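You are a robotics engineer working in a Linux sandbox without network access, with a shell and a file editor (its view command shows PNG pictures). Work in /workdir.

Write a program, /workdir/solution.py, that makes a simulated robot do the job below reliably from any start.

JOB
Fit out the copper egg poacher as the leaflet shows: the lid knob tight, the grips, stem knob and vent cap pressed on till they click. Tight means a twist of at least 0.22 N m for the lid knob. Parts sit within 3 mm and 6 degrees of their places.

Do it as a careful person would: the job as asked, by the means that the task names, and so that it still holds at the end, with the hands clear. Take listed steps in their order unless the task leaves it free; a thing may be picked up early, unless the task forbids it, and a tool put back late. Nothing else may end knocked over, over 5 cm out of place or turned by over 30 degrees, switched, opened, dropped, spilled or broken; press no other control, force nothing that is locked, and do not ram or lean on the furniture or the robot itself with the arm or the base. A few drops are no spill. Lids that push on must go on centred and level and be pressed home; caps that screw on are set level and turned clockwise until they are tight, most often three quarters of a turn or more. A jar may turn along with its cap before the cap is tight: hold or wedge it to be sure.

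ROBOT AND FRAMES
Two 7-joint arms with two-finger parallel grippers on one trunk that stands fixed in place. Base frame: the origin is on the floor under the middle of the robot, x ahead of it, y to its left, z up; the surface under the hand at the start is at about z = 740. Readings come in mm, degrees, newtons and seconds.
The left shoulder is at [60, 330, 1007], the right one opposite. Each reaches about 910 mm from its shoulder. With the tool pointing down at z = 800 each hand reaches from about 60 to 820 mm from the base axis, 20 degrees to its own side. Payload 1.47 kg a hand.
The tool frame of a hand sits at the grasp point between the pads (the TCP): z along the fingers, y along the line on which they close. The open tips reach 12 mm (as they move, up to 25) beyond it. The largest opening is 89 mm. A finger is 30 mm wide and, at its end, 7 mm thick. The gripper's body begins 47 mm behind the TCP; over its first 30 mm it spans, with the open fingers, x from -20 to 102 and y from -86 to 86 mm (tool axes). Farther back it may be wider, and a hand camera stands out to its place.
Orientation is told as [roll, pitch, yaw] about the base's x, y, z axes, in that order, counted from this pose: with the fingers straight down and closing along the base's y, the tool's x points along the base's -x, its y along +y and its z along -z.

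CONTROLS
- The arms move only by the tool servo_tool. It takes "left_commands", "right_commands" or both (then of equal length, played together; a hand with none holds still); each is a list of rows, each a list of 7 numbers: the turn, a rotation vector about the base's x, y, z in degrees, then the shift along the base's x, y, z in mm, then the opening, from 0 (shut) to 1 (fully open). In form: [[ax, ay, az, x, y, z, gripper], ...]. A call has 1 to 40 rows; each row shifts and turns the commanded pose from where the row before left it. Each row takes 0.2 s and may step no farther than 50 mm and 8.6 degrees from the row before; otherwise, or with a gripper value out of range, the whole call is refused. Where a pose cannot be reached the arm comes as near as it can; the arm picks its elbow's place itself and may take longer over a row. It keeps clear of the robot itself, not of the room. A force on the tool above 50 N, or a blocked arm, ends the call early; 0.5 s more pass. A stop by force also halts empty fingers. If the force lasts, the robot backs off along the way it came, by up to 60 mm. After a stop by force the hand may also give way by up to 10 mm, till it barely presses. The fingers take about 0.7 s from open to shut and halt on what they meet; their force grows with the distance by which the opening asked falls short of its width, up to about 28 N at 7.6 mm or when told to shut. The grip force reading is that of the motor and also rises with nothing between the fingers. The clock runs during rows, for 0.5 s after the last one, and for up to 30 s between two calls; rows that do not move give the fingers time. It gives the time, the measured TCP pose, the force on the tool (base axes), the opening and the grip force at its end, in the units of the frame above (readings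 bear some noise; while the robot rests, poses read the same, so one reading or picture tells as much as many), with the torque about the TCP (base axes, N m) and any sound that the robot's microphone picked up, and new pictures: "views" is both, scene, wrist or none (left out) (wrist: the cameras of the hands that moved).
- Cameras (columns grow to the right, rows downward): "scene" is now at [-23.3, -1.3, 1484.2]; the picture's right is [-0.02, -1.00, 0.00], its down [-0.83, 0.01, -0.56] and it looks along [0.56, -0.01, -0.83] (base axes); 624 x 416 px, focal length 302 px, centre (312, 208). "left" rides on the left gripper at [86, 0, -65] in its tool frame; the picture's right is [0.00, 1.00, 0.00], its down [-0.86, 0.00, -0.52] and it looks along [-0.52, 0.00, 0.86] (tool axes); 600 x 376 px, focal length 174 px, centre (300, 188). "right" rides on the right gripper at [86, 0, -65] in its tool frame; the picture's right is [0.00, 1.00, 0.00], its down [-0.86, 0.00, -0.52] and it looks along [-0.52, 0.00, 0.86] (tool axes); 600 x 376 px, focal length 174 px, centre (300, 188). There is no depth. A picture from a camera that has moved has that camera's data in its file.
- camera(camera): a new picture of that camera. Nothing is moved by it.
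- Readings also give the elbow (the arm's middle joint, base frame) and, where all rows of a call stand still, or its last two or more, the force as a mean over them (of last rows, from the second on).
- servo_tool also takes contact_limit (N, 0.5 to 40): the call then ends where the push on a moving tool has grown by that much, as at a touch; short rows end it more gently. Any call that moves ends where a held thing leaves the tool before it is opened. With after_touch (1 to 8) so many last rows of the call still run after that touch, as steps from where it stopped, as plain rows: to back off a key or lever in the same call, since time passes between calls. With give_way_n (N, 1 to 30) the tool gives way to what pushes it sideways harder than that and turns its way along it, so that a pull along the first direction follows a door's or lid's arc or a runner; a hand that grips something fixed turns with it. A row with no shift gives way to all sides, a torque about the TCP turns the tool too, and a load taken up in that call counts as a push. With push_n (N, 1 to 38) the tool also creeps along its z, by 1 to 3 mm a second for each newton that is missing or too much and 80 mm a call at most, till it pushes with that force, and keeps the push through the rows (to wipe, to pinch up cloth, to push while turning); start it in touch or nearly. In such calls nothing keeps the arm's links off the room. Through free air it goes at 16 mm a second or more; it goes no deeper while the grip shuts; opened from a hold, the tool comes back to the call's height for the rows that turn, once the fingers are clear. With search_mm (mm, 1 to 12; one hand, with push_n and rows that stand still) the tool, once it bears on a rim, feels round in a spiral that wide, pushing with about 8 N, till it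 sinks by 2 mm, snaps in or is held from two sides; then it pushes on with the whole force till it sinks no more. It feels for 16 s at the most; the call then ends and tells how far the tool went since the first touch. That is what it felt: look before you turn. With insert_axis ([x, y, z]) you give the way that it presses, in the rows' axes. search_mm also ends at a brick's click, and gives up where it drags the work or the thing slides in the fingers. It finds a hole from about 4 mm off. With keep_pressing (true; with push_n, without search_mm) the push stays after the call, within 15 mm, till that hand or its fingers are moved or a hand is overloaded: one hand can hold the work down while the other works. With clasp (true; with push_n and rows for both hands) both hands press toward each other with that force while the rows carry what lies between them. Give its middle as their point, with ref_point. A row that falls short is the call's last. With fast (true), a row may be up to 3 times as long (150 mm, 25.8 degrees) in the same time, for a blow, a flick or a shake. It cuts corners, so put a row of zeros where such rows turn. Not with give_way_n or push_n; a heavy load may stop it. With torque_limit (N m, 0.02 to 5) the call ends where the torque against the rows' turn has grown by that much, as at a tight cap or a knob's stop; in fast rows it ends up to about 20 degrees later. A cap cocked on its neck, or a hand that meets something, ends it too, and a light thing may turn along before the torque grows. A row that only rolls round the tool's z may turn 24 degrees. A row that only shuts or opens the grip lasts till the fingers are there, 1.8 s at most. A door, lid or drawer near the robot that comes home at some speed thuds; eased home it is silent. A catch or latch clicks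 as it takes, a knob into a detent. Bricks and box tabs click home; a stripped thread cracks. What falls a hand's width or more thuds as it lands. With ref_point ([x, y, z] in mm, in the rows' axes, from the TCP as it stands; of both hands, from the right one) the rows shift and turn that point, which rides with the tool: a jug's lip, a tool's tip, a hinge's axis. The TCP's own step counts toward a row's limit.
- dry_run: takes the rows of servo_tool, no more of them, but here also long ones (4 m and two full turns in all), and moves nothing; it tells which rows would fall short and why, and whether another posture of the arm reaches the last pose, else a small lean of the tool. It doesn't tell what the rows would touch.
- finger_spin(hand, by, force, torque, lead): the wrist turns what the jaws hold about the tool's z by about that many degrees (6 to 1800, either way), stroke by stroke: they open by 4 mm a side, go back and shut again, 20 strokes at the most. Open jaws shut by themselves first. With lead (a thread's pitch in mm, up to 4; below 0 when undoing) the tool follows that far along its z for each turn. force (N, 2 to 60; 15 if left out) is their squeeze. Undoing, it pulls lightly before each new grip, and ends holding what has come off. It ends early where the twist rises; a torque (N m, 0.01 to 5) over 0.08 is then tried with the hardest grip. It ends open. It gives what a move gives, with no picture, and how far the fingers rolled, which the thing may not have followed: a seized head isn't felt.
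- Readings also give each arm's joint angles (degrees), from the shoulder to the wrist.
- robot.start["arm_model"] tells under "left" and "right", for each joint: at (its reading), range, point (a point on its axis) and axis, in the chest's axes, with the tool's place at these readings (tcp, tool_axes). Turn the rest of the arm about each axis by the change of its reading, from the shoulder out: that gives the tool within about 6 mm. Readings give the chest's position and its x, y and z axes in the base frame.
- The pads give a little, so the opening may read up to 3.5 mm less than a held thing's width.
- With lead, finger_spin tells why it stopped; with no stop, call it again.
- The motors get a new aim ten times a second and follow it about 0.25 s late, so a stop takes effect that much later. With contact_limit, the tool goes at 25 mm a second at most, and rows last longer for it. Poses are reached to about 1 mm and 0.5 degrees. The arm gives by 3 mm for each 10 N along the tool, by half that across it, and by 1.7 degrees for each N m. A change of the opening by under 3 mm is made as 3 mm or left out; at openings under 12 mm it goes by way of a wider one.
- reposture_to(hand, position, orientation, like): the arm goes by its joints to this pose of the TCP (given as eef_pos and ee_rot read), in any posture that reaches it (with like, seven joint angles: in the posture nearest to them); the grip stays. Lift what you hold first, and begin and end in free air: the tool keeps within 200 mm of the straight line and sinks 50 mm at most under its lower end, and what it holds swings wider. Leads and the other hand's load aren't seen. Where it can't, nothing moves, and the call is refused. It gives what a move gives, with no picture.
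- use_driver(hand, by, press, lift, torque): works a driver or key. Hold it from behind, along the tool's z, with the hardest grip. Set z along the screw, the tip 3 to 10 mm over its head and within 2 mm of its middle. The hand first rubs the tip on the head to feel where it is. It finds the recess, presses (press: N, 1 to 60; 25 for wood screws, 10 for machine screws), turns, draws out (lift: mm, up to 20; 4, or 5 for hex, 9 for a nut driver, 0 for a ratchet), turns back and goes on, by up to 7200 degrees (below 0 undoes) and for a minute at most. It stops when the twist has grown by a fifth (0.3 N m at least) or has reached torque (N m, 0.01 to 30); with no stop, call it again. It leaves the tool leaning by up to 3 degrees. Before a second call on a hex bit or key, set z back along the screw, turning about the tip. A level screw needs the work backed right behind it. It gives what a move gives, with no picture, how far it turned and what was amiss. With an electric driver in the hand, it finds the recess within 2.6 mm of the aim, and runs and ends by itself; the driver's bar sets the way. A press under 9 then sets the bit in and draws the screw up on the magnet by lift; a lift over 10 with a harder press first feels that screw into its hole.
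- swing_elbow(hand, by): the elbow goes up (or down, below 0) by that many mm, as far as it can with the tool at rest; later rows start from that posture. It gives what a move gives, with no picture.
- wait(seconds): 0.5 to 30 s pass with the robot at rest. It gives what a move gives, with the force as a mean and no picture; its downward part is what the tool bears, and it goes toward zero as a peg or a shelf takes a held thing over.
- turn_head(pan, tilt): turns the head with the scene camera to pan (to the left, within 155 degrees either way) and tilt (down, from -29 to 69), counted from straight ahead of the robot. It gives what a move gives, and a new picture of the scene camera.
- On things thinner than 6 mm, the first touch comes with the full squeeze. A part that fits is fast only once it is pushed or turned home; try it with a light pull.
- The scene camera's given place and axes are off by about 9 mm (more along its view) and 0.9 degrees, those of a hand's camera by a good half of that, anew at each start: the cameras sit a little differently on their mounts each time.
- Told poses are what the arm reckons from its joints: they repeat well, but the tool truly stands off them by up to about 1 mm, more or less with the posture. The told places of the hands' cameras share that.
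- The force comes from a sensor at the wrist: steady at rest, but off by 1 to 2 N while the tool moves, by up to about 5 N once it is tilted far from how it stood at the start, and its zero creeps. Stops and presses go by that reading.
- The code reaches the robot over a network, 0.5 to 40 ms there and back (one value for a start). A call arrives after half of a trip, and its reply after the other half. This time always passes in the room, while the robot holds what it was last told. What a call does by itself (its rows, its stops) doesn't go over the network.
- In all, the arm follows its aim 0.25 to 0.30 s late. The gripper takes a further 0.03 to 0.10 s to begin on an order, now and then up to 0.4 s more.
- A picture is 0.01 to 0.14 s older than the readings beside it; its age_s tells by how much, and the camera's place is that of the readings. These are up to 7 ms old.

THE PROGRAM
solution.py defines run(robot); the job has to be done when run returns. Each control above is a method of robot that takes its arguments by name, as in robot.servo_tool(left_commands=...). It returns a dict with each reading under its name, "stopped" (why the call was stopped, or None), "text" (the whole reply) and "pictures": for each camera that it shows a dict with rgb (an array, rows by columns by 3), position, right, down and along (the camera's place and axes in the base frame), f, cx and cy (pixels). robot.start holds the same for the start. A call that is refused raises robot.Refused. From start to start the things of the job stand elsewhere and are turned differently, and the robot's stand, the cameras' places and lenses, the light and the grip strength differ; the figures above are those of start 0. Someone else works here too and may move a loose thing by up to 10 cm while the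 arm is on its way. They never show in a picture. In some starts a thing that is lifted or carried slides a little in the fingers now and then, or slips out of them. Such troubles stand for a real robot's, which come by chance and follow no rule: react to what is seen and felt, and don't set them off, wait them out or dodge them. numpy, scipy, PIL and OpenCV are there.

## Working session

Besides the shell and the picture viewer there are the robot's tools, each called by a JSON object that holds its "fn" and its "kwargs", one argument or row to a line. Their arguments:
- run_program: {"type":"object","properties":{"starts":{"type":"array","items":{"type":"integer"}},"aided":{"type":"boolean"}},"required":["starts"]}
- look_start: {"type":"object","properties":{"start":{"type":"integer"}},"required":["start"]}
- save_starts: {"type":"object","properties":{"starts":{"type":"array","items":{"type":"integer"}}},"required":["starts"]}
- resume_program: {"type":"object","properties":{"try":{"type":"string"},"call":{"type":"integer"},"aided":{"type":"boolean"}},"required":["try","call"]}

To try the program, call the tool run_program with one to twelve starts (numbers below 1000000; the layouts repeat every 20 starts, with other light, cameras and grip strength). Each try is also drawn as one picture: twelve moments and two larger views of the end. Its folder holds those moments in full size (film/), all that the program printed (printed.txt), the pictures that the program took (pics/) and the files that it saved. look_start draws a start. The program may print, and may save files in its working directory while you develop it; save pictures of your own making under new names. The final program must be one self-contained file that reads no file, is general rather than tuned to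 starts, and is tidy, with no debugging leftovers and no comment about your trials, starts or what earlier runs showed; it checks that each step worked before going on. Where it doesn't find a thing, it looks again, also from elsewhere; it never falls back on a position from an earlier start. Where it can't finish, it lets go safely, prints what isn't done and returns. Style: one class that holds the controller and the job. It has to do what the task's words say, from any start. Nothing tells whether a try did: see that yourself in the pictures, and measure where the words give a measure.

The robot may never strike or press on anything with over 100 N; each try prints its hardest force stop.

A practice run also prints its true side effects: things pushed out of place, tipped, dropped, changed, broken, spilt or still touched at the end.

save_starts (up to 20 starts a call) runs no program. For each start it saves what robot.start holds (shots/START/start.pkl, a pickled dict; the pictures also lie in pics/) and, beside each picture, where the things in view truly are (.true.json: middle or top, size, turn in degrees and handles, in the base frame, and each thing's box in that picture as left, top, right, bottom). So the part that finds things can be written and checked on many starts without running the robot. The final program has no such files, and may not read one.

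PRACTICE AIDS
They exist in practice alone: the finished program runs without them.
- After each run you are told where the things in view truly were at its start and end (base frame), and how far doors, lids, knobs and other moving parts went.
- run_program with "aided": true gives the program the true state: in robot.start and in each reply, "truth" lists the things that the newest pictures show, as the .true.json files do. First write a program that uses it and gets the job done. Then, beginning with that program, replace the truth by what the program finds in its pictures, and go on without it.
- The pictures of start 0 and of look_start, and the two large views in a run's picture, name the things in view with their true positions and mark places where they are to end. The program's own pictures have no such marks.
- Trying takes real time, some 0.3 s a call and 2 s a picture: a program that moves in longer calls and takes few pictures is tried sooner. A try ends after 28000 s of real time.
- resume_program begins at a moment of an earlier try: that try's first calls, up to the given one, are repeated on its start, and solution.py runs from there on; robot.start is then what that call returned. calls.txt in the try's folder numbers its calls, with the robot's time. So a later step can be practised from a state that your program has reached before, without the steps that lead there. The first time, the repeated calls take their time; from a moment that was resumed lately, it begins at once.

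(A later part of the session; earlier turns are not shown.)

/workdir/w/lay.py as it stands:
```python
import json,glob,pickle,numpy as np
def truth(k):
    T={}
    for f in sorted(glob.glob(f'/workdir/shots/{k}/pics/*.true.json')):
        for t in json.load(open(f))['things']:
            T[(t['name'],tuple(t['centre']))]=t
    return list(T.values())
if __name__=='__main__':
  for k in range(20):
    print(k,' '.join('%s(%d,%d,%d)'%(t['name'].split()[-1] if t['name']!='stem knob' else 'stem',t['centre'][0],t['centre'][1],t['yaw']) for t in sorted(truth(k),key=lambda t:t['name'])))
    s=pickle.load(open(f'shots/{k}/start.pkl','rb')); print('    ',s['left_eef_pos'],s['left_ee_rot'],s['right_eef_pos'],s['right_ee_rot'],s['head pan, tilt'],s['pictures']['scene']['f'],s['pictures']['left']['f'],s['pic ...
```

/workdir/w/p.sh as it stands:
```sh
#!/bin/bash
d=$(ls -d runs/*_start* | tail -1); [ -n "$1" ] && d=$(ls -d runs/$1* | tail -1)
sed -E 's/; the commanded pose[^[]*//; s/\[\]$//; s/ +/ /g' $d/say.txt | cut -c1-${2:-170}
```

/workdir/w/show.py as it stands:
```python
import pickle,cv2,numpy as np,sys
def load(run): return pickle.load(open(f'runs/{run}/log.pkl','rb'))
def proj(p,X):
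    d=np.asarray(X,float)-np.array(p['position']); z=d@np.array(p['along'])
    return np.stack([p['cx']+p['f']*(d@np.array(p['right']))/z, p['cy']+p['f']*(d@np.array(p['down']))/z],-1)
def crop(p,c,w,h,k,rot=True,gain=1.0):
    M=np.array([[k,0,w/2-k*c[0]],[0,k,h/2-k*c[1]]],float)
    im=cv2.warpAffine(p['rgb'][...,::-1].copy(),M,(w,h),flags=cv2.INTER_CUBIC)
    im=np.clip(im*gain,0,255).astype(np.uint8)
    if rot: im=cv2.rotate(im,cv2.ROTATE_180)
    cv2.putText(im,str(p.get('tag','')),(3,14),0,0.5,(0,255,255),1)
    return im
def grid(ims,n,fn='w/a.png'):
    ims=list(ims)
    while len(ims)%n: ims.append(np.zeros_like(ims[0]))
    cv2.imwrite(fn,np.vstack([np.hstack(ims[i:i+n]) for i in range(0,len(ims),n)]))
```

```bash
cd /workdir; cat src/30_survey.py
```

```text
    # ----------------------------------------------------------------- detection

    def on_table(self, points, inset=0.0):
        offset = points[..., :2] - self.table.centre
        return np.all(np.abs(offset @ self.table.axes.T) < self.table.half - inset, -1)

    @staticmethod
    def overlap(thing, place):
        posts = placed(thing.kind.posts[:, :3], thing.pose)
        return bool(np.any(np.hypot(*(posts[:, :2] - place[:2]).T) < thing.kind.posts[:, 3] + 4))

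    def spots(self, view, what, level):
        """Places where a patch of a thing's colour and size stands alone against the table."""
        height, *radii = what.spot
        cell = radii[-1] / 7
        reach = np.abs(self.table.axes.T) @ self.table.half + radii[-1]
        low, high = self.table.centre - reach, self.table.centre + reach
        if view.camera in SIDES:
            span = 1.3 * (view.origin[2] - TABLE) + 60
            low, high = np.maximum(low, view.origin[:2] - span), np.minimum(high, view.origin[:2] + span)
        columns, rows = (np.arange(a, max(b, a + 20 * cell), cell) for a, b in zip(low, high))
        origin, axes = self.lens(view)
        lens = np.array([[view.f, 0, view.centre[0]], [0, view.f, view.centre[1]], [0, 0, 1]])
        plane = np.c_[[cell, 0, 0], [0, cell, 0], np.r_[low, level + height] - origin]
        plan = cv2.warpPerspective(view.colours[what.colour] * view.open, lens @ axes @ plane,
                                   (len(columns), len(rows)), flags=cv2.INTER_LINEAR | cv2.WARP_INVERSE_MAP)
        distance = cell * np.hypot(*np.mgrid[-7:8, -7:8])
        inner, outer = ((distance >= a) & (distance <= b) for a, b in (radii[:2], radii[2:]))
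        score = cv2.GaussianBlur(cv2.filter2D(plan, -1, inner / inner.sum() - outer / outer.sum()), (0, 0), 0.7)
        peaks = np.argwhere((score > 0.3) & (score == cv2.dilate(score, np.ones((7, 7), np.uint8))))
        found = []
        for row, column in sorted(peaks.tolist(), key=lambda peak: -score[peak[0], peak[1]]):
            place = np.array([columns[column], rows[row], level, 0.0])
            pixels, seen = self.pixels(view, placed(rings((radii[2], height), (radii[3], height), count=24), place))
            if (self.on_table(place, 5) and seen.mean() > 0.55 and (place[:3] - origin) @ axes[2] > 0
                    and self.sample(view.colours["table"], pixels[seen]).mean() > 0.35):
                found.append(place)
        return found[:what.count + 5]

    def detect(self, view, kinds=KINDS, known=(), level=TABLE):
        """Sightings of the things that a picture shows, other than the known ones."""
        found = []
        for what in kinds:
            for spot in self.spots(view, what, level):
                if any(self.overlap(other, spot) for other in (*known, *(f for f in found if f.score > 0.75))):
                    continue
                inside = self.project(view, placed(rings((what.spot[2] * 0.8, what.spot[0]), count=24), spot))
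                darker, lighter = np.percentile(self.sample(view.colours["light"], inside), [25, 75])
                if what.colour == "black" and darker > -0.35 or what is CUP and lighter < -0.5:
                    continue
                pose, score = self.locate([view], what, spot, lift=True)
                if score > 0.55 and apart(pose, spot) < what.spot[2] + 8 and abs(pose[2] - level) < 30:
                    eye, middle = self.lens(view)[0], pose[:3] + what.spot[0] * UP
                    ray = (middle - eye) / (middle - eye)[2]
                    found.append(Record(kind=what, score=score, view=view, apparent=pose,
                                        pose=pose + np.r_[ray * (level - pose[2]), 0]))
        return self.sift(sorted(found, key=lambda seen: -seen.score - seen.kind.spot[2] / 400))

    def sift(self, candidates, known=()):
        """Leaves out each thing that would share its room with a known or an earlier one."""
        kept = []
        for thing in candidates:
            if not any(self.overlap(other, thing.pose) or self.overlap(thing, other.pose) for other in (*known, *kept)):
                kept.append(thing)
        return kept

    def gather(self, sightings, known=()):
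        """Makes things of the sightings that agree, the best attested first."""
        things = []
        for seen in sorted(sightings, key=lambda seen: -seen.score):
            same = [thing for thing in things if thing.kind is seen.kind and apart(thing.pose, seen.pose) < 36]
            if not same:
                same = [Record(kind=seen.kind, pose=seen.pose.copy(), base=None, sightings=[],
                               shapes=seen.kind.body + seen.kind.marks)]
                things += same
            thing = min(same, key=lambda thing: apart(thing.pose, seen.pose))
            thing.sightings.append(seen)
            thing.pose[:2] = np.mean([seen.pose[:2] for seen in thing.sightings], 0)
        things.sort(key=lambda thing: -sum((seen.score - 0.4) ** 2 for seen in thing.sightings))
        return self.sift(things, known)

    def find_table(self, view):
        """The table's top, as the rectangle round the largest patch of its colour."""
        patch = cv2.morphologyEx(((view.colours["table"] > 0.5) & (view.colours["light"] > -0.6)).astype(np.uint8),
                                 cv2.MORPH_OPEN, np.ones((7, 7), np.uint8))
        contour = max(cv2.findContours(patch, cv2.RETR_EXTERNAL, cv2.CHAIN_APPROX_SIMPLE)[0], key=cv2.contourArea)
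        origin, axes = self.lens(view)
        rays = np.c_[(contour[:, 0] - view.centre) / view.f, np.ones(len(contour))] @ axes
        corners = origin + rays * (TABLE - origin[2]) / np.minimum(rays[:, 2:], -0.1)
        centre, size, angle = cv2.minAreaRect(corners[:, :2].astype(np.float32))
        self.table = Record(centre=np.array(centre), half=np.array(size) / 2,
                            axes=np.array([heading(angle)[:2], heading(angle + 90)[:2]]))

    def find_leaflet(self, view):
        """The middle of the leaflet's foot, and the way that it leans."""
        back = LEAFLET.top * math.tan(LEAFLET.lean)
        half = LEAFLET.width / 2
        sheet = np.array([(0, -half, 0), (0, half, 0), (back, half, LEAFLET.top), (back, -half, LEAFLET.top)])
        shares = np.linspace(0, 1, 10, endpoint=False)[:, None, None]
        border = (sheet + shares * (np.roll(sheet, -1, 0) - sheet)).reshape(-1, 3) - sheet.mean(0)
        white = cv2.GaussianBlur(view.colours["white"], (0, 0), 2)
        feet = box(range(350, 1150, 14), range(-500, 500, 16), [TABLE])
        feet = feet[self.on_table(feet)]
        tries = []
        for yaw in range(-40, 41, 5):
            inner, outer = (self.project(view, feet[:, None] + placed(sheet.mean(0) + scale * border, [0, 0, 0, yaw]))
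                            for scale in (0.92, 1.1))
            score = (self.sample(white, inner) - self.sample(white, outer)).mean(1)
            tries.append((score.max(), yaw, score.argmax()))
        score, yaw, foot = max(tries)
        if score > 0.3:
            self.leaflet, _ = self.fit([view], [outline("white", sheet)], np.r_[feet[foot], yaw], (6, 4, 2))

    def calibrate(self, camera, things, things_move):
        """Finds how a camera sits on its mount, from the things that its pictures show."""
        places = np.array([thing.pose * [1, 1, 1, 0] for thing in things])
        sightings = [(k, thing.kind.body or thing.kind.marks, seen)
                     for k, thing in enumerate(things) for seen in thing.sightings]
        poses = [seen.apparent for _, _, seen in sightings]

        def moved(change):
            shifts = things_move * np.pad(change[6:].reshape(-1, 2), ((0, 0), (0, 2)))
            return [places[k] + shifts[k] + [0, 0, 0, seen.apparent[3]] for k, _, seen in sightings], shifts

        for scale in (2.0, 0.6, 0.3, 0.3):
            matches = [self.match(seen.view, shapes, pose, 1.5 if scale > 1 else 2.5)
                       for (_, shapes, seen), pose in zip(sightings, poses)]
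            change, left = best_change(
                lambda change: np.concatenate([self.misfit(match, pose, self.mounts[camera] + change[:6])
                                               for match, pose in zip(matches, moved(change)[0])]),
                [0.1] * 3 + [1.0] * 3 + [0.02] * 2 * len(things), scale)
            poses, shifts = moved(change)
            self.mounts[camera], places = self.mounts[camera] + change[:6], places + shifts
        return np.median(np.abs(left))

    # ---------------------------------------------------------------- the layout

    def loose(self, what=None):
        """The parts that lie about."""
        return [thing for thing in self.things if thing.base is None and thing.kind is not PAN
                and (what is None or thing.kind is what)]

    def fitted(self, what):
        return [thing for thing in self.things if thing.kind is what and (thing.base is not None or what is PAN)]

    def assembly(self):
        return without(self.things, *self.loose())

    def anchor(self):
        """What shows best where the poacher stands: its lid once that is on, else the pan."""
        return next(iter(self.fitted(LID) + self.fitted(PAN)), None)

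    def relocate(self, thing, pose):
        """Notes a thing's new pose; what is fitted to it goes along."""
        thing.pose = pose
        for other in self.things:
            if other.base is thing:
                self.relocate(other, within(pose, other.local))

    def relocate_poacher(self, pose):
        """Notes the anchor's new pose for the whole poacher."""
        anchor, pan = self.anchor(), self.fitted(PAN)[0]
        if anchor is pan:
            pose = np.r_[pose[:3], pan.pose[3] + wrap(pose[3] - pan.pose[3], 180)]
        self.relocate(pan, within(pose, relative(anchor.pose, pan.pose)))

    def in_sight(self, views, thing):
        """The views that show a thing from near by."""
        points = placed(rings((thing.kind.spot[2], thing.kind.spot[0]), count=12), thing.pose)
        return [view for view in views if self.pixels(view, points)[1].mean() > 0.7
                and apart(view.origin, thing.pose) < 1.2 * (view.origin[2] - TABLE) + 40]

    def review(self, views):
        """Brings the layout up to date with some pictures; gives the things that aren't where they were."""
        anchor = self.anchor()
        missed, confirmed = [], []
        for thing in self.loose() + [anchor] * (anchor is not None):
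            showing = self.in_sight(views, thing)
            if showing:
                pose, score = self.fit(showing, thing.shapes, thing.pose)
                (confirmed if score > 0.45 else missed).append(thing)
                if score > 0.45 and len(showing) > 1 and thing is not anchor:
                    thing.pose = pose
        if not without([anchor], *missed):
            level = anchor.pose[2]
            for new in self.gather([seen for view in views for seen in self.detect(view, [anchor.kind], level=level)]):
                pose, score = self.locate([seen.view for seen in new.sightings], anchor.kind, new.pose)
                if score > 0.5:
                    self.relocate_poacher(pose)
                    break
        known = without(self.things, *without(missed, anchor))
        for new in self.gather([seen for view in views for seen in self.detect(view, known=known)], known):
            new.pose, score = self.locate([seen.view for seen in new.sightings], new.kind, new.pose)
            if score < (0.5 if len(new.sightings) > 1 else 0.7):
                continue
            if sum(thing.kind is new.kind for thing in self.things) == new.kind.count:
                doubtful = without(self.loose(new.kind), *confirmed)
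                if not doubtful or len(new.sightings) == 1 and len(without(doubtful, *missed)) == len(doubtful):
                    continue
                gone = min(doubtful, key=lambda thing: apart(thing.pose, new.pose) + 200 * len(without([thing], *missed)))
                self.things = without(self.things, gone)
            new.sightings = []
            self.things.append(new)
            confirmed.append(new)
        return missed

    def tour(self, hand, middle):
        """Pictures of a hand's half of the table and of its middle, from all sides."""
        side, shoulder, views = SIDES[hand], self.arms[hand].point[0], []
        for offset, height, turns in (((-70, 290 * side), 1000, (-135, -45, 45, 135)), ((-30, 0), 930, (120, 0, -120))):
            azimuth = bearing(middle + offset - shoulder[:2])
            place = shoulder + np.clip(apart(middle + offset, shoulder), 300, 640) * heading(azimuth)
            for turn in turns:
                self.travel(hand, np.r_[place[:2], height], azimuth + 180 + side * turn)
                views.append(self.snap(hand))
        return views

    def survey(self):
        """Looks over the whole table with all cameras, and calibrates those that aren't yet."""
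        for hand in SIDES:
            self.park(hand)
        scene = self.snap("scene")
        self.find_table(scene)
        self.find_leaflet(scene)
        sightings = self.detect(scene)
        middle = next((seen.pose[:2] for seen in sightings if seen.kind is PAN), self.table.centre - [80, 0])
        for hand in SIDES:
            self.set_opening(hand, FULL_OPEN)
            views = self.tour(hand, middle)
            self.park(hand)
            if not self.mounts[hand].any():
                things = self.gather([seen for view in views for seen in self.detect(view) if seen.score > 0.65])
                things = [thing for thing in things if len(thing.sightings) > 1]
                if not things:
                    raise RuntimeError(f"the {hand} hand's camera shows nothing of the poacher")
                self.calibrate(hand, things, things_move=True)
            self.things = without(self.things, *without(self.review(views), self.anchor()))
        if not self.mounts["scene"].any():
            for thing in self.things:
                thing.sightings = [seen for seen in sightings if seen.kind is thing.kind and seen.score > 0.65
                                   and apart(seen.pose, thing.pose) < 50][:1]
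            self.calibrate("scene", [thing for thing in self.things if thing.sightings], things_move=False)
            self.find_table(scene)
            self.find_leaflet(scene)

    def look(self, hand, thing, last_yaw=0.0, at=None):
        """Two pictures of a thing, or of a point at it, from sides as nearly opposite as can be."""
        target = np.r_[(thing.pose if at is None else at)[:2], thing.pose[2] + thing.kind.posts[:, 2].max()]
        shoulder, load = self.arms[hand].point[0], self.held[hand]
        ahead, above = (0, 75) if load is None else (18, load.outline[:, 2].max() + 30)
        best = None
        for height in target[2] + above + np.arange(0, 121, 20):
            stands = []
            for turn in range(0, 360, 30):
                yaw = last_yaw + turn
                place = target + ahead * heading(yaw)
                place = shoulder + np.clip(apart(place, shoulder), NEAREST, FARTHEST) * heading(bearing(place - shoulder))
                place[2] = height
                ray = (target - place + 86 * heading(yaw)) / (height + 65 - target[2])
                joints = self.posture(hand, place, yaw, roll_limit=170)
                if (joints is not None and -0.05 < ray @ heading(yaw) < 0.8 and abs(ray @ heading(yaw + 90)) < 0.8
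                        and self.clearance(hand, joints) > 14):
                    stands.append(Record(place=place, yaw=yaw, ray=ray, detour=abs(wrap(turn))))
            for first in stands:
                for second in without(stands, first):
                    merit = min(np.linalg.norm(first.ray - second.ray), 1.5) - second.detour / 600 - height / 400
                    if best is None or merit > best[0]:
                        best = merit, first, second
            if len(stands) > 8:
                break
        if best is None:
            raise RuntimeError(f"the {hand} hand can't get a look at the {thing.kind.name}")
        views = []
        for stand in best[1:]:
            self.travel(hand, stand.place, stand.yaw)
            views.append(self.snap(hand))
        return views
```

```bash
cd /workdir; cat src/40_plan.py
```

```text
    # ------------------------------------------------------------------ planning

    def within_reach(self, hand, points):
        distance = np.linalg.norm(np.asarray(points)[..., :2] - self.arms[hand].point[0][:2], axis=-1)
        return (distance > NEAREST) & (distance < FARTHEST)

    def grasp(self, hand, thing, hold, yaw, pitch=0.0, pose=None):
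        """A way to take hold of a thing, or None if the hand can't get there."""
        pose = thing.pose if pose is None else pose
        width, tips, turn = hold
        lean = abs(math.sin(math.radians(pitch)))
        pad = [-7 * np.sign(pitch), 0, fingertip(width)]
        place = pose[:3] + (tips + 8 * lean) * UP - tool_axes(yaw, pitch) @ pad
        over = place + (thing.kind.posts[:, 2].max() - tips + 12 + 15 * lean) * UP
        joints = self.posture(hand, place, yaw, pitch)
        if joints is None or self.posture(hand, over, yaw, pitch) is None:
            return None
        if (place + tool_axes(yaw, pitch) @ [102, 0, -47])[2] < TABLE + 15:
            return None
        skip = [thing] + (self.assembly() if thing.base is not None else [])
        for opening in (width + 14, width + 7):
            gap = self.clearance(hand, joints, opening, skip)
            if gap > 3:
                return Record(hand=hand, thing=thing, width=width, turn=turn, yaw=yaw, pitch=pitch, place=place,
                              over=over, opening=opening, hold=hold, roll=joints[6],
                              cost=-min(gap, 20) - opening + width + abs(pitch) + abs(joints[6]) / 60
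                              + apart(place, self.arms[hand].point[0]) / 50)
        return None

    def grasps(self, hand, thing, holds, pitches=(0.0,), pose=None):
        """All ways for a hand to take hold of a thing, the best first."""
        pose = thing.pose if pose is None else pose
        if apart(pose, self.arms[hand].point[0]) > 900:
            return []
        found = [self.grasp(hand, thing, hold, yaw, pitch, pose) for hold in holds for pitch in pitches
                 for yaw in (range(0, 360, 30) if hold[2] is None else pose[3] + hold[2] + np.array([0, 180]))]
        return sorted((grasp for grasp in found if grasp is not None), key=lambda grasp: grasp.cost)

    def open_places(self, task):
        """The places of a step that are still empty, in the frame of their base."""
        if task.kind is LID:
            pan = self.fitted(PAN)[0].pose
            return [max(task.places, key=lambda place: heading(pan[3] + place[3]) @ [-1, -1, 0])]
        return [place for place in task.places if all(apart(place, part.local) > 20 for part in self.fitted(task.kind))]

    def settings(self, hand, task, place, turn):
        """The ways to fit a part that is held with this turn against the hand."""
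        base = self.fitted(task.base)[0]
        goal, (width, tips, _) = within(base.pose, place), task.holds[0]
        seat = goal[:3] + (tips + fingertip(width)) * UP
        skip = [thing for thing in self.assembly() if task.kind is not VENT_CAP or thing.kind is not LID_KNOB]
        options = []
        for yaw in goal[3] - turn + np.arange(0, 360, task.kind.period or 30):
            joints = self.posture(hand, seat, yaw)
            if joints is not None and self.posture(hand, seat + (task.entry + 14) * UP, yaw) is not None:
                gap = self.clearance(hand, joints, width + 8, skip)
                if gap > 3:
                    options.append(Record(place=place, yaw=yaw, roll=joints[6],
                                          cost=abs(joints[6]) / 60 - min(gap, 20)
                                          + apart(seat, self.arms[hand].point[0]) / 50))
        return options

    def plan(self, task, things, hands=SIDES, pose=None):
        """The best way to take one of these parts straight to a place, or None."""
        plans, known = [], {}
        for thing in things:
            for hand in hands:
                for grasp in self.grasps(hand, thing, task.holds[:1], pose=pose):
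                    turn = ((thing.pose if pose is None else pose)[3] - grasp.yaw) * (task.kind.period > 0)
                    if (hand, turn) not in known:
                        known[hand, turn] = [option for place in self.open_places(task)
                                             for option in self.settings(hand, task, place, turn)]
                    plans += [Record(grasp=grasp, place=option.place, yaw=option.yaw,
                                     cost=grasp.cost + option.cost + abs(option.roll - grasp.roll) / 12)
                              for option in known[hand, turn]]
        return min(plans, key=lambda plan: plan.cost, default=None)

    def free_spots(self, thing, near, keep_out=None):
        """Places on the table with room for a part and for the fingers, the nearest first."""
        radius = thing.kind.spot[3]
        spots = box(range(200, 760, 15), range(-520, 521, 15), [TABLE])
        spots = spots[self.on_table(spots, radius + 25)]
        gaps = self.room(spots, [thing]) - radius
        if keep_out is not None:
            reserved = np.linalg.norm(spots[:, None, :2] - keep_out[:, :2], axis=2) - keep_out[:, 3]
            gaps = np.minimum(gaps, reserved.min(1) - radius)
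        cost = np.linalg.norm(spots[:, :2] - near[:2], axis=1) - 6 * np.minimum(gaps, 45)
        return spots[gaps > 6][np.argsort(cost[gaps > 6])]

    def landing(self, grasp, turn, near, keep_out=None, onward=True):
        """A free spot to set down a part held in this way, from where it can be fitted."""
        thing, task = grasp.thing, STEP_OF[grasp.thing.kind.name]
        spots = self.free_spots(thing, near, keep_out)
        handy = self.within_reach(grasp.hand, spots)
        if onward:
            goals = [within(self.fitted(task.base)[0].pose, place) for place in self.open_places(task)]
            handy &= np.any([self.within_reach(hand, spots) & self.within_reach(hand, goals).any() for hand in SIDES], 0)
        tried = []
        for spot in spots[handy]:
            if len(tried) == 12:
                break
            if any(apart(spot, other) < 40 for other in tried):
                continue
            tried.append(spot)
            for yaw in grasp.yaw + np.array([0, 45, -45, 90, -90, 135, -135, 180]):
                pose = np.r_[spot, yaw + turn]
                there = self.grasp(grasp.hand, thing, grasp.hold, yaw, grasp.pitch, pose)
                if there is not None and (not onward or self.plan(task, [thing], pose=pose) is not None):
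                    there.pose = pose
                    return there
        return None

    def plan_shift(self, things, hands=SIDES, keep_out=None):
        """A way to shift one of these parts to a better spot: a grasp and a landing, or None."""
        for pitches in ((0,), (-12, 12), (-24, 24), (-34, 34)):
            grasps = [grasp for thing in things for hand in hands
                      for grasp in self.grasps(hand, thing, STEP_OF[thing.kind.name].holds, pitches)]
            for grasp in sorted(grasps, key=lambda grasp: grasp.cost)[:4]:
                pose = grasp.thing.pose
                landing = self.landing(grasp, pose[3] - grasp.yaw, pose, keep_out, onward=keep_out is None)
                if landing is not None:
                    return grasp, landing
        return None

    def handy(self, pan):
        """Whether both hands reach the middle of a pan that stands there, and one or the other all of it."""
        places = placed([(LUG, 0, 0), (-LUG, 0, 0), (VENT, 0, 0), (-VENT, 0, 0), *HOLES], pan)
        return (all(self.within_reach(hand, pan) for hand in SIDES)
                and np.any([self.within_reach(hand, places) for hand in SIDES], 0).all())

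    def plan_slide(self):
        """The easiest way to slide the pan within reach by a lug, with the parts that are in its way."""
        pan, options = self.fitted(PAN)[0], []
        loose = self.loose()
        for change in np.c_[box(range(-260, 161, 20), range(-200, 201, 20), [0]).repeat(5, 0),
                            np.tile([0, 45, -45, 90, -90], 22 * 21)]:
            goal = pan.pose + change
            if not (all(self.handy(goal + [dx, 0, 0, 0]) for dx in (-15, 15)) and self.on_table(goal, 140)):
                continue
            poses = pan.pose + np.linspace(0, 1, 9)[:, None] * change
            swept = np.vstack([np.c_[placed(PAN.posts[:, :3], pose), PAN.posts[:, 3]] for pose in poses])
            if (self.room(swept[:, :3] * [1, 1, 0] + (TABLE + 50) * UP, self.things) - swept[:, 3]).min() < 0:
                continue
            in_way = [thing for thing in loose if (np.linalg.norm(swept[:, :2] - thing.pose[:2], axis=1)
                                                   - swept[:, 3]).min() < thing.kind.spot[3] + 6]
            options.append(Record(poses=poses, swept=swept, in_way=in_way,
                                  cost=math.hypot(*change[:2]) + abs(change[3]) / 2 + 120 * len(in_way)))
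        for option in sorted(options, key=lambda option: option.cost)[:40]:
            for hand in SIDES:
                for lug in STEP_OF[GRIP.name].places:
                    gripped = all(apart(lug, place) > 1 for place in self.open_places(STEP_OF[GRIP.name]))
                    width, tips = (56.2, LUG_TOP + 2) if gripped else (47.0, LUG_TOP - 10)
                    for turn in (0, 180):
                        local = np.array([lug[0] * 1.03, 0, tips + fingertip(width), turn])
                        path = [within(pose, local) for pose in option.poses]
                        postures = [self.posture(hand, pose[:3], pose[3]) for pose in path]
                        if (all(joints is not None for joints in postures)
                                and np.ptp([joints[6] for joints in postures]) < 160
                                and all(self.clearance(hand, joints, width + 14, self.assembly() + option.in_way) > 4
                                        for joints in postures)):
                            return Record(hand=hand, width=width, local=local, **vars(option))
        return None
```

```bash
cd /workdir; cat src/50_work.py
```

```text
    # ---------------------------------------------------------- taking and leaving

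    def examine(self, grasp):
        """Measures a part from close by, just before it is taken."""
        hand, thing = grasp.hand, grasp.thing
        self.make_way_for(hand)
        self.set_opening(hand, grasp.opening)
        views = self.look(hand, thing, grasp.yaw)
        before = thing.pose
        pose, score = self.locate(views, thing.kind, before)
        if score > 0.5:
            thing.pose = pose
        self.review(views)
        if score <= 0.5:
            self.things = without(self.things, thing)
        if score <= 0.5 or apart(pose, before) > 12:
            raise RuntimeError(f"the {thing.kind.name} isn't where it was")
        if thing.kind is CUP and grasp.turn is not None and abs(wrap(pose[3] - grasp.yaw, 180)) > 25:
            raise RuntimeError("the egg cup's tab isn't where it was")
        thing.pose = pose

    def close_on(self, hand, name, width, place, over, yaw, pitch=0.0):
        """Lowers the open fingers round something and shuts them."""
        opening = self.opening[hand]
        self.travel(hand, over, yaw, pitch)
        if not self.feel_to(hand, place):
            self.set_opening(hand, 0.0)
            if abs(self.width(hand) - width) < 3:
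                return
            self.set_opening(hand, opening)
        self.servo(hand, (over[2] - self.tcp(hand)[2]) * UP)
        raise RuntimeError(f"the {hand} hand missed the {name}")

    def take(self, grasp):
        """Grips a part, and notes how it sits in the fingers."""
        hand, thing = grasp.hand, grasp.thing
        self.set_opening(hand, grasp.opening)
        self.close_on(hand, thing.kind.name, grasp.width, grasp.place, grasp.over, grasp.yaw, grasp.pitch)
        axes = tool_axes(grasp.yaw, grasp.pitch)
        offset = (thing.pose[:3] - self.tcp(hand)) @ axes * [1, 0, 1]
        turn = thing.pose[3] - self.yaw(hand)
        if thing.kind is GRIP:
            turn -= wrap(turn, 90)
        posts, frame = thing.kind.posts, [0, 0, 0, grasp.yaw + turn]
        hull = np.vstack([rings((radius, 0), (radius, top), at=(x, y), count=24) for x, y, top, radius in posts])
        load = Record(thing=thing, grasp=grasp, width=self.width(hand), offset=offset, turn=turn, clicked=False,
                      outline=offset + placed(hull, frame) @ axes,
                      discs=np.c_[offset + placed(posts[:, :3] * [1, 1, 0], frame) @ axes, posts[:, 3]])
        self.held[hand], thing.base = load, None
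        load.edges = self.edges_of_load(hand, self.snap(hand))

    def edges_of_load(self, hand, view):
        """How strong an edge a picture shows at each point of a held part's outline, were it higher or lower."""
        load, what = self.held[hand], self.held[hand].thing.kind
        pose = np.r_[self.tcp(hand) + self.axes(hand) @ load.offset, self.yaw(hand) + load.turn]
        if not hasattr(load, "traced"):
            bare, shapes = Record(**{**vars(view), "open": view.fingers}), what.body + what.marks
            load.traced = [np.vstack(part) for part in zip(*(self.trace(bare, shape, pose, shapes) for shape in shapes))]
        points, _, normals = load.traced
        pixels = self.project(view, placed(points, pose) - SLIDES[:, None, None] * UP)
        logs = np.log(cv2.GaussianBlur(view.rgb, (0, 0), 0.7) + 12)
        steps = [self.sample(logs[..., c], pixels + 0.7 * normals) - self.sample(logs[..., c], pixels - 0.7 * normals)
                 for c in range(3)]
        return np.sqrt(np.linalg.norm(steps, axis=0))

    def slide_of_load(self, hand, view):
        """How far a part has slid down the fingers since it was gripped, and how well that is borne out."""
        then, now = self.held[hand].edges, self.edges_of_load(hand, view)
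        near = np.flatnonzero(np.abs(SLIDES) <= 4)
        pattern = (then[near] - then[near].mean(0)).ravel()
        likeness = []
        for first in range(len(SLIDES) - len(near) + 1):
            seen = now[first:first + len(near)]
            seen = (seen - seen.mean(0)).ravel()
            likeness.append(pattern @ seen / (np.linalg.norm(pattern) * np.linalg.norm(seen) + 1e-9))
        return SLIDES[np.argmax(likeness)] + 4, max(likeness)

    def let_go(self, hand, pose, spread=12.0):
        """Takes the push off a part, opens the fingers and draws them clear of it."""
        load = self.held[hand]
        if self.push(hand) > 5:
            self.servo(hand, 0.25 * self.push(hand) * UP)
        self.held[hand] = None
        load.thing.pose = pose
        self.set_opening(hand, load.width + spread)
        tops = [thing.pose[2] + thing.kind.posts[:, 2].max() for thing in self.things if apart(thing.pose, pose) < 100]
        self.servo(hand, (max(tops) + 40 - self.tcp(hand)[2]) * UP)

    def set_down(self, landing):
        hand = landing.hand
        place = landing.pose[:3] - tool_axes(landing.yaw, landing.pitch) @ self.held[hand].offset
        self.carry(hand, place + 12 * UP, landing.yaw, landing.pitch)
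        self.feel_to(hand, place - 1.5 * UP)
        self.let_go(hand, landing.pose, landing.opening - landing.width)

    def shift(self, things, keep_out=None):
        """Moves one of these parts to a spot where it is easier to take, or out of the way."""
        plan = self.plan_shift(things, keep_out=keep_out)
        if plan is not None:
            self.examine(plan[0])
            plan = self.plan_shift([plan[0].thing], [plan[0].hand], keep_out)
        if plan is None:
            raise RuntimeError(f"no hand can get hold of the {things[0].kind.name}")
        self.take(plan[0])
        self.set_down(plan[1])

    # --------------------------------------------------------------- the poacher

    def sight_poacher(self, views):
        """Measures where the poacher stands; it has to be about where it was."""
        anchor = self.anchor()
        pose, score = self.fit(views, anchor.shapes, anchor.pose, (7, 3, 1.5, 1.5))
        if score < 0.25:
            raise RuntimeError("the poacher isn't where it was")
        self.relocate_poacher(pose)

    def find_poacher(self, hand=None, yaw=None, at=None):
        """Looks at the poacher with an empty hand, and for it if it has moved; gives the pictures."""
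        hand = hand or min(SIDES, key=lambda hand: apart(self.anchor().pose, self.arms[hand].point[0]))
        self.make_way_for(hand)
        for wider in (False, True, False):
            views = self.look(hand, self.anchor(), self.fitted(PAN)[0].pose[3] + 90 if yaw is None else yaw, at)
            if without([self.anchor()], *self.review(views)):
                self.sight_poacher(views)
                return views
            yaw = at = None
            if wider:
                self.survey()
        raise RuntimeError("the poacher isn't where it was")

    def bring_pan_near(self):
        """Slides the pan by a lug if the hands can't work on it where it stands."""
        for _ in range(8):
            plan = None if self.handy(self.fitted(PAN)[0].pose) else self.plan_slide()
            if plan is None:
                return
            if plan.in_way:
                self.shift(plan.in_way, keep_out=plan.swept)
                continue
            hand, pan = plan.hand, self.fitted(PAN)[0]
            self.set_opening(hand, plan.width + 14)
            self.find_poacher(hand)
            if apart(pan.pose, plan.poses[0]) > 6:
                continue
            start = within(pan.pose, plan.local)
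            self.close_on(hand, "pan", plan.width, start[:3], start[:3] + 40 * UP, start[3])
            path = [within(pose + pan.pose - plan.poses[0], plan.local) for pose in plan.poses]
            for move in np.diff(path, axis=0):
                if self.servo(hand, move[:3], move[3], stride=5, contact_limit=20):
                    break
            self.relocate(pan, within(np.r_[self.tcp(hand)[:2], start[2], self.yaw(hand)],
                                      relative(plan.local, np.zeros(4))))
            self.set_opening(hand, plan.width + 14)
            self.servo(hand, 45 * UP)
            self.find_poacher(hand)

    # ------------------------------------------------------------------- fitting

    def lower_in(self, hand, task, plan):
        """Brings a part to its place and lowers it in; where it lands on an edge, it tries a little to each side."""
        load, base = self.held[hand], self.fitted(task.base)[0]
        nudges = [(0, 0)] + [(radius, angle) for radius in (0.9, 1.8) for angle in (0, 180, 90, 270, 45, 225, 135, 315)]
        for radius, angle in nudges[:13]:
            goal = within(base.pose, plan.place)
            yaw = plan.yaw + (wrap(goal[3] - load.turn - plan.yaw, task.kind.period) if task.kind.period else 0)
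            seat = goal[:3] - tool_axes(yaw) @ load.offset + radius * heading(yaw + angle)
            (self.travel if radius else self.carry)(hand, seat + (task.entry + 10) * UP, yaw)
            view, anchor = self.snap(hand), self.anchor()
            slide, likeness = self.slide_of_load(hand, view)
            if likeness < 0.2 or abs(slide) > 3.5:
                raise RuntimeError(f"the {task.kind.name} has slid in the fingers")
            pose, score = self.fit([view], anchor.shapes, anchor.pose, (5, 2, 1.5))
            if score < 0.2 or apart(pose, anchor.pose) > 2.5:
                raise RuntimeError("the poacher isn't where it was")
            seat[2] += slide
            self.feel_to(hand, seat + (task.rest - 2.5) * UP)
            if self.tcp(hand)[2] < seat[2] + task.rest + 2.5:
                return seat
            self.servo(hand, (seat[2] + task.entry + 16 - self.tcp(hand)[2]) * UP)
        raise RuntimeError(f"the {task.kind.name} doesn't go in")

    def press_home(self, hand):
        """Pushes harder and harder until a click is heard."""
        for force in range(11, 30, 3):
            self.servo(hand, rest=3, push_n=force)
            if self.held[hand].clicked:
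                return
        raise RuntimeError(f"the {self.held[hand].thing.kind.name} doesn't click")

    def grip_anew(self, hand, place):
        """Takes the push off the knob, opens the fingers, turns the hand back and shuts them again."""
        load = self.held[hand]
        self.held[hand] = None
        self.opening[hand] = load.width + 12
        self.servo(hand, 0.3 * max(self.push(hand), 0) * UP, rest=2)
        self.swing(hand, self.posture(hand, place, bearing(place - self.arms[hand].point[0]) - 25))
        self.set_opening(hand, 0.0)
        self.held[hand] = load

    def screw_home(self, hand, seat):
        """Turns the knob down its thread stroke by stroke, and tightens it while a push holds the lid still."""
        place, push = np.r_[seat[:2], self.tcp(hand)[2]], 12
        for _ in range(12):
            roll = self.joints(hand)[6]
            stopped = self.servo(hand, turn=-min(310, 160 + SIDES[hand] * roll), push_n=5, torque_limit=0.12)
            place[2] = max(seat[2], place[2] - PITCH * abs(self.joints(hand)[6] - roll) / 360)
            self.grip_anew(hand, place)
            if stopped:
                self.servo(hand, rest=3, push_n=push)
                if self.servo(hand, turn=-30, pace=1.2, push_n=push, torque_limit=TIGHT):
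                    return
                push = min(push + 2, 18)
                self.grip_anew(hand, place)
        print("not tight")

    def fit_part(self, task):
        """Takes one part of a step to its place and fixes it there."""
        if not self.loose(task.kind):
            self.survey()
            if not self.loose(task.kind):
                raise RuntimeError(f"no {task.kind.name} is to be seen")
        self.bring_pan_near()
        if self.plan(task, self.loose(task.kind)) is None:
            self.shift(self.loose(task.kind))
        plan, base = self.plan(task, self.loose(task.kind)), self.fitted(task.base)[0]
        if plan is not None:
            views = self.find_poacher(plan.grasp.hand, plan.yaw, within(base.pose, plan.place))
            if base.kind is RACK:
                self.measure(views, base, lift=False)
            self.examine(plan.grasp)
            plan = self.plan(task, [plan.grasp.thing], [plan.grasp.hand])
        if plan is None:
            raise RuntimeError(f"the {task.kind.name} is hard to get at")
        hand, part = plan.grasp.hand, plan.grasp.thing
        self.take(plan.grasp)
        seat = self.lower_in(hand, task, plan)
        if task.fixing == "press":
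            self.press_home(hand)
        elif task.fixing == "screw":
            self.screw_home(hand, seat)
        part.base, part.local, part.shapes = base, plan.place, task.seated
        goal = within(base.pose, plan.place)
        self.let_go(hand, goal, spread=6 if task.kind is CUP else 12)
        if task.kind is GRIP:
            base.shapes = PAN.body + [outline("black", placed(GRIP_SHAPE, grip.local)) for grip in self.fitted(GRIP)] + [
                mark for mark in PAN.marks if all(mark.points[0, 0] * grip.local[0] < 0 for grip in self.fitted(GRIP))]
        views = self.look(hand, self.anchor(), plan.yaw, at=goal)
        self.sight_poacher(views)
        self.measure(views, part, lift=True)

    def measure(self, views, part, lift):
        """Measures how a fitted part sits on its base."""
        pose, score = self.fit(views, part.shapes, part.pose, (4, 2, 1.5), (1, 1, lift, part.kind.period > 0))
        if score > 0.5 and part.kind is RACK:
            part.local = relative(part.base.pose, np.r_[pose[:2], part.pose[2:3], pose[3]])
            self.relocate(part, within(part.base.pose, part.local))
        return pose, score

    # ------------------------------------------------------------------- the job

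    def recover(self):
        """Sets down whatever a hand still holds, and looks where the poacher is."""
        for hand, load in self.held.items():
            if load is not None:
                landing = self.landing(load.grasp, load.turn, load.thing.pose, onward=False)
                if landing is None:
                    raise RuntimeError(f"there is no room to set down the {load.thing.kind.name}")
                self.set_down(landing)
        if self.anchor() is not None:
            self.find_poacher()

    def work(self):
        self.survey()
        for task in STEPS:
            setbacks, troubled = 0, False
            while len(self.fitted(task.kind)) < task.kind.count:
                try:
                    if troubled:
                        self.recover()
                    self.fit_part(task)
                    troubled = False
                except (RuntimeError, self.robot.Refused) as trouble:
                    print(f"setback: {trouble}")
                    setbacks, troubled = setbacks + 1, True
                    if setbacks > 4:
                        raise
        for hand in SIDES:
            self.park(hand)


def run(robot):
    PoacherJob(robot).work()
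```

```bash
cd /workdir; w/p.sh 032 200; cat w/off.py; cat w/dev_truth.py; ls runs; ls runs/032*
```

```text
 57 #15 survey collar(254,41,0) side(269,178,155) egg(418,265,18) rack(595,335,29) side(255,-45,34) stem(524,518,0) egg(361,375,295) egg(254,483,219) pan(438,103,177) vent(280,-185,-1) egg(424,626,356
 72 #17 poacher [437.6 101.87 740. 176.53] d [-0.88 -0.81 0. -0.34] 0.61
 92 #20 took side grip right [254.82 -45.89 740. 34.55] yaw 215 pitch 0 off [-0.28 -0. 24.5 ] w 55.9
 94 #21 slide -1.5 0.39 err [0.41 0.14 1. ] true 0.0
 99 #21 in [ 0.31 -0.06 2.8 ] F [0.3 0. 0.6] j3 0
 105 #21 pressed [327.8 110.6 818.5] y176.3 F[-4.1 -6.6 19.6] T-0.13 w55.9
 117 #23 poacher [438.2 100.35 740. 174.93] d [ 0.6 -1.52 0. -1.61] 0.65
 117 #23 sits side grip [110.75 -0.02 54.25 1.61] 0.65
 124 #25 poacher [440.2 101.12 740. 174.91] d [ 1.99 0.77 0. -0.02] 0.41
 149 #28 took side grip right [270.17 177.9 740. 154.36] yaw 334 pitch 0 off [-0.34 0. 25. ] w 55.9
 152 #29 slide 0.2 0.82 err [ 0.28 -0.8 1.3 ] true 0.3
 157 #29 in [ 0.08 -0.1 1.05] F [-0.1 -0.3 0.6] j3 2
 161 #29 pressed [552.3 92.4 818.4] y-4.8 F[-3.7 -3.7 16.4] T0.12 w55.9
 173 #31 poacher [440.74 100.07 740. 176.12] d [ 0.54 -1.05 0. 1.21] 0.58
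 173 #31 sits side grip [-110.87 -0.01 54.24 -0.41] 0.59
 186 #33 poacher [438.71 99.72 740. 176.51] d [-2.03 -0.36 0. 0.38] 0.74
 203 #36 took rack left [596.24 334.23 740. 28.68] yaw 180 pitch 0 off [-0.16 -0. 29.4 ] w 12.9
 206 #37 slide 0.5 0.68 err [-0.04 0.37 0.4 ] true 0.4
 212 #37 in [ 0.36 0.17 -0.7 ] F [ 0.2 0.3 -0.7] j3 16
 222 #39 poacher [438.78 99.83 740. 176.51] d [0.08 0.11 0. 0. ] 0.76
 222 #39 sits rack [ 0.67 0.36 42.4 0.2 ] 0.80
 230 #41 poacher [438.73 99.67 740. 176.52] d [-0.05 -0.15 0. 0.01] 0.76
 230 #41 sits rack [ 0.47 0.48 42. 0.16] 0.82
 247 #44 took stem knob left [525.04 518.9 740. 0. ] yaw 210 pitch 0 off [-0.27 -0. 27.3 ] w 20.0
 251 #45 slide 0.2 0.50 err [ 0.04 -0.17 0.3 ] true 0.3
 257 #46 slide -0.2 0.50 err [-0.5 0.03 -0.37] true -0.4
 262 #46 in [ 0.49 -0.06 1.35] F [0.4 0.3 1.2] j3 4
 263 #46 pressed [438.6 99.2 825.2] y146.6 F[-1.2 1.6 8. ] T-0.01 w20.0
 274 #48 poacher [438.85 99.64 740. 176.52] d [ 0.11 -0.04 0. 0. ] 0.76
 274 #48 sits stem knob [ 0.65 -1.02 18.88 0. ] 0.50
 283 #50 poacher [438.49 99.93 740. 176.4 ] d [-0.36 0.29 0. -0.12] 0.75
 283 #50 sits rack [ 0.42 1.13 42. 0.35] 0.81
 301 #53 took egg cup left [254.8 482.99 740. 218.43] yaw 218 pitch 0 off [-0.19 0. 39.9 ] w 55.9
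 305 #54 slide 0.5 0.50 err [-0.33 -0.34 -1.3 ] true 0.3
 311 #54 in [-0.13 -0.24 5.8 ] F [0.4 0.5 0.5] j3 20
 322 #56 poacher [438.58 100.08 740. 176.47] d [0.09 0.15 0. 0.07] 0.73
 322 #56 sits egg cup [ 33.4 -32.93 -20.41 -42.82] 0.25
 331 #58 poacher [438.85 99.4 740. 176.38] d [ 0.27 -0.68 0. -0.09] 0.71
 331 #58 sits rack [ 0.31 0.95 42. 0.02] 0.67
 350 #61 took egg cup left [360.49 375.49 740. 296.03] yaw 476 pitch 0 off [-0.22 0. 39.6 ] w 55.7
 354 #62 slide 0.5 0.69 err [-0.27 0.05 -1.4 ] true 0.2
 359 #62 in [0.13 0.45 6.4 ] F [0.7 0.7 1.2] j3 12
 370 #64 poacher [438.38 99.38 740. 176.28] d [-0.47 -0.03 0. -0.1 ] 0.75
 370 #64 sits egg cup [ 34.05 34.13 -19.49 44.77] 0.70
 381 #66 poacher [438.84 99.26 740. 176.44] d [ 0.45 -0.12 0. 0.16] 0.70
 381 #66 sits rack [ 0.29 0.69 42. -0.4 ] 0.56
 399 #69 took egg cup left [424.44 626.42 740. 1.87] yaw 182 pitch 0 off [-0.07 0. 39.4 ] w 55.7
 404 #70 slide 0.8 0.68 err [ 0.3 0.02 -1.1 ] true 0.5
 409 #70 in [ 0.7 -0.28 6.25] F [0.7 0. 1.1] j3 25
 420 #72 poacher [439.03 99.29 740. 176.51] d [0.19 0.03 0. 0.07] 0.66
 420 #72 sits egg cup [-34.45 34.49 -19.19 131.64] 0.35
 428 #74 poacher [438.8 99.88 740. 176.17] d [-0.23 0.58 0. -0.34] 0.73
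 428 #74 sits rack [ 1.34 1.12 42. -1.03] 0.42
 447 #77 took egg cup left [416.86 266.64 740. 20.15] yaw 200 pitch 0 off [-0.15 -0. 40.2 ] w 55.9
 450 #78 slide 0.0 0.72 err [-0.28 0.32 -1. ] true 0.6
 456 #78 in [0.32 0.02 6.3 ] F [0.4 0.5 0.6] j3 10
 466 #80 poacher [438.91 99.92 740. 176.23] d [0.11 0.04 0. 0.06] 0.74
 466 #80 sits egg cup [ -34.05 -33.79 -19.23 -135.67] 0.69
 477 #82 poacher [439.61 99.44 740. 176.12] d [ 0.71 -0.48 0. -0.11] 0.79
 494 #85 took lid right [ 472.48 -199.98 740. 33.9 ] yaw 90 pitch 0 off [-0.02 0. 50.1 ] w 13.6
 499 #86 slide -1.5 0.52 err [-0.53 0.04 -0.8 ] true 0.2
 504 #86 in [-0.13 0.24 1.7 ] F [-0.1 0.4 -2.5] j3 13
 514 #88 poacher [439.69 98.92 800. 175.83] d [ 0.08 -0.52 0. -0.29] 0.92
 514 #88 sits lid [ 0.01 -0.03 60.39 -0.07] 0.92
 526 #90 poacher [438.65 99.43 800. 176.91] d [-1.04 0.51 0. 1.08] 0.94
 545 #93 took collar left [253.25 41.45 740. -14.5 ] yaw 60 pitch 0 off [-0.09 0. 24.7 ] w 42.1
 548 #94 slide -0.5 0.80 err [ 0.05 0.17 -1. ] true -0.2
 553 #94 in [ 0.45 -0.13 0.5 ] F [0.4 0.4 0.3] j3 -12
 564 #96 poacher [438.61 99.51 800. 177.02] d [-0.04 0.08 0. 0.1 ] 0.94
 564 #96 sits collar [ 0.48 0.09 24.52 0. ] 0.74
 571 #98 poacher [438.6 99.64 800. 175.74] d [-0.01 0.13 0. -1.28] 0.96
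setback: the left hand can't get a look at the lid knob
 580 #100 poacher [438.69 99.52 800. 176.81] d [ 0.08 -0.12 0. 1.07] 0.95
 591 #102 poacher [438.7 99.47 800. 176.05] d [ 0.02 -0.05 0. -0.76] 0.96
setback: the left hand can't get a look at the lid knob
 599 #104 poacher [438.67 99.51 800. 176.59] d [-0.03 0.05 0. 0.54] 0.94
 606 #106 poacher [438.59 99.51 800. 176.08] d [-0.08 -0. 0. -0.51] 0.96
setback: the left hand can't get a look at the lid knob
 613 #108 poacher [438.69 99.6 800. 176.55] d [0.1 0.09 0. 0.47] 0.94
 620 #110 poacher [438.7 99.46 800. 176.04] d [ 0.01 -0.13 0. -0.51] 0.95
setback: the left hand can't get a look at the lid knob
 628 #112 poacher [438.81 99.55 800. 176.53] d [0.1 0.09 0. 0.49] 0.93
 635 #114 poacher [438.63 99.45 800. 176.19] d [-0.18 -0.1 0. -0.34] 0.96
setback: the left hand can't get a look at the lid knob
Traceback (most recent call last):
 File "solution.py", line 1335, in fit_part
 self.examine(plan.grasp)
 ~~~~~~~~~~~~^^^^^^^^^^^^
 File "solution.py", line 1113, in examine
 views = self.look(hand, thing, grasp.yaw)
 File "solution.py", line 936, in look
 raise RuntimeError(f"the {hand} hand can't get a look at the {thing.kind.name}")
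RuntimeError: the left hand can't get a look at the lid knob

cpu 58
import sys,glob,pickle,time,types,os; sys.path.insert(0,'w')
from show import crop,grid
from lay import truth
exec(''.join(open(f).read() for f in sorted(glob.glob('src/[0-9]*.py'))))
np.set_printoptions(suppress=True,precision=2,linewidth=200)
NAMES={'copper pan':PAN,'cup rack':RACK,'egg cup':CUP,'copper lid':LID,'brass knob collar':COLLAR,'side grip':GRIP,'stem knob':STEM_KNOB,'lid knob':LID_KNOB,'vent cap':VENT_CAP}
def load(run):
    d=glob.glob('runs/'+run+'*')[0]; L=pickle.load(open(d+'/log.pkl','rb'))
    k=int(d.split('start')[1]); s=pickle.load(open(f'shots/{k%20}/start.pkl','rb'))
    j=PoacherJob(types.SimpleNamespace(start=s)); return j,L,k
def dev(j,p):
    j.now=p['state']; return j.develop(p['cam'],p)
def terr(T,what,pose):
    c=[t for t in T if NAMES.get(t['name']) is what]
    if not c: return np.full(3,99.)
    t=min(c,key=lambda t:apart(t['centre'],pose))
    return np.r_[pose[:2]-t['centre'][:2],wrap(pose[3]-t['yaw'],what.period) if what.period else 0]
def draw(j,v,items,c=None,k=1,w=600,h=376,tag='',rot=True,gain=1.0):
    c=v.centre if c is None else (j.project(v,np.array(c[:3],float)) if len(c)>2 else np.array(c))
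    rgb=v.rgb*(0.6+0.4*v.open[...,None])
    im=crop(dict(rgb=rgb.astype(np.uint8),tag=''),c,w,h,k,rot=False,gain=gain)
    for shapes,pose in items:
        for s in shapes:
            _,px,_=j.trace(v,s,pose,shapes)
            for q in (px-c)*k+[w/2,h/2]:
                if 0<=q[0]<w-1 and 0<=q[1]<h-1: im[int(round(q[1])),int(round(q[0]))]=(0,255,0)
    if rot and v.camera!='scene': im=cv2.rotate(im,cv2.ROTATE_180)
    cv2.putText(im,tag,(3,14),0,0.5,(0,255,255),1); return im
KIND={k.name:k for k in KINDS}
def load2(run):
    d=sorted(glob.glob('runs/'+run+'*'))[-1]; L=pickle.load(open(d+'/log.pkl','rb'))
    k=int(d.split('start')[1]); s=pickle.load(open(f'shots/{k%20}/start.pkl','rb'))
    F=[f for f in sorted(glob.glob(d+'/pics/*.png'),key=lambda f:int(os.path.basename(f).split('_')[0])) if not os.path.basename(f).startswith('000')]
    assert len(F)>=len(L),(len(F),len(L))
    for p,f in zip(L,F): p['file']=f; assert p['cam'] in f
    return PoacherJob(types.SimpleNamespace(start=s)),L
def view(j,p):
    j.now=p['state']; j.mounts=p['mounts']; j.table=p['table']; j.leaflet=p['leaflet']
    j.held={h:None for h in SIDES}
    if p['held']: j.held[p['cam']]=Record(**p['held'])
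    pic=dict(rgb=cv2.imread(p['file'])[...,::-1],right=p['axes'][0],down=p['axes'][1],along=p['axes'][2],f=p['f'],position=p['origin'],cx=p['centre'][0]+.5,cy=p['centre'][1]+.5)
    return j.develop(p['cam'],pic)
def thing(p,name,fitted=None): return [t for t in p['things'] if t.kind==name and fitted in (None,t.fitted)]
def over(j,v,shapes,pose,c=None,k=1.3,w=780,h=490,tag='',win=2,gain=1.0):
    c=v.centre if c is None else j.project(v,np.array(c[:3],float))
    a=draw(j,v,[],c,k,w,h,'',rot=False,gain=gain)
    for s in shapes:
        for q in (j.trace(v,s,pose,shapes)[1]-c)*k+[w/2,h/2]: cv2.circle(a,tuple(int(round(x)) for x in q),1,(0,255,0),-1)
    m=j.match(v,shapes,pose,win); r=j.misfit(m,pose)
    for q,e in zip((m.edges-c)*k+[w/2,h/2],r):
        if abs(e)>0.8: cv2.circle(a,tuple(int(round(x)) for x in q),1,(0,0,255),-1)
    a=cv2.rotate(a,cv2.ROTATE_180); cv2.putText(a,tag,(3,14),0,0.5,(0,255,255),1); return a


np.set_printoptions(suppress=True, precision=2, linewidth=200)
NAMES={'copper pan':PAN,'cup rack':RACK,'egg cup':CUP,'copper lid':LID,'brass knob collar':COLLAR,'side grip':GRIP,'stem knob':STEM_KNOB,'lid knob':LID_KNOB,'vent cap':VENT_CAP}
def from_truth(j):
    for a in SIDES: j.park(a)
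    o = j.robot.camera(camera='scene'); v = j.develop('scene', o['pictures']['scene']); j.find_table(v); j.find_leaflet(v)
    j.things = [Record(kind=NAMES[t['name']], pose=np.r_[t['centre'][:2], 740., t['yaw']], base=None, sightings=[], shapes=NAMES[t['name']].body + NAMES[t['name']].marks) for t in o['truth'] if t['name'] in NAMES]
def true_of(j, h, thing, near):
    c = [t for t in j.robot.camera(camera=h)['truth'] if NAMES.get(t['name']) is thing.kind]
    return min(c, key=lambda t: apart(t['centre'], near), default=None)
002_start0
003_start4
004_start4
005_start4
006_start4
007_start4
008_start4
009_start4
010_start4
011_start4
012_start4
013_start4
014_start4
015_start4
016_start0
016_start9
017_start4
018_start101
018_start102
018_start103
018_start105
018_start106
018_start107
018_start108
018_start110
018_start111
018_start112
019_start0
020_start17
021_start17
022_start17
023_start17
024_start17
025_start17
026_start17
027_start0
027_start16
027_start17
027_start3
027_start6
028_start0
028_start17
028_start3
029_start0
029_start17
030_start0
030_start17
030_start3
031_start17
032_start16
calls.txt
film
film.png
log.pkl
pics
printed.txt
say.txt
solution.py
```

```bash
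cd /workdir; head -12 runs/032_start16/calls.txt | cut -c1-160; tail -3 runs/032_start16/calls.txt | cut -c1-160; cat runs/032_start16/printed.txt | cut -c1-200 | tail -20; ls start0/pics; ls w
```

```text
1 2.5 s reposture_to
2 5.3 s reposture_to
3 5.3 s camera
4 8.8 s reposture_to
5 8.8 s camera
6 11.4 s reposture_to
7 11.4 s camera
8 14.0 s reposture_to
9 14.0 s camera
10 16.6 s reposture_to
11 16.6 s camera
12 19.1 s reposture_to
310 631.5 s camera
311 635.3 s reposture_to
312 635.4 s camera
setback: the left hand can't get a look at the lid knob
setback: the left hand can't get a look at the lid knob
setback: the left hand can't get a look at the lid knob
setback: the left hand can't get a look at the lid knob
setback: the left hand can't get a look at the lid knob
Traceback (most recent call last):
  File "solution.py", line 1335, in fit_part
    self.examine(plan.grasp)
    ~~~~~~~~~~~~^^^^^^^^^^^^
  File "solution.py", line 1113, in examine
    views = self.look(hand, thing, grasp.yaw)
  File "solution.py", line 936, in look
    raise RuntimeError(f"the {ha
cpu 58
000_left.json
000_left.png
000_right.json
000_right.png
000_scene.json
000_scene.png
a.png
b.png
ba1.py
ba2.py
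base.py
base2.py
dev_collect.py
dev_log.py
dev_truth.py
dev_x.py
ed.py
geo.py
kin.py
lay.py
m0.png
m1.png
m2.png
m3.png
mk.sh
mount4.pkl
mounts.pkl
mounts0.pkl
mounts6.pkl
o1.txt
o2.txt
off.py
ov.py
p.sh
prof
shape.py
shelf.pkl
show.py
t.py
t2.py
```

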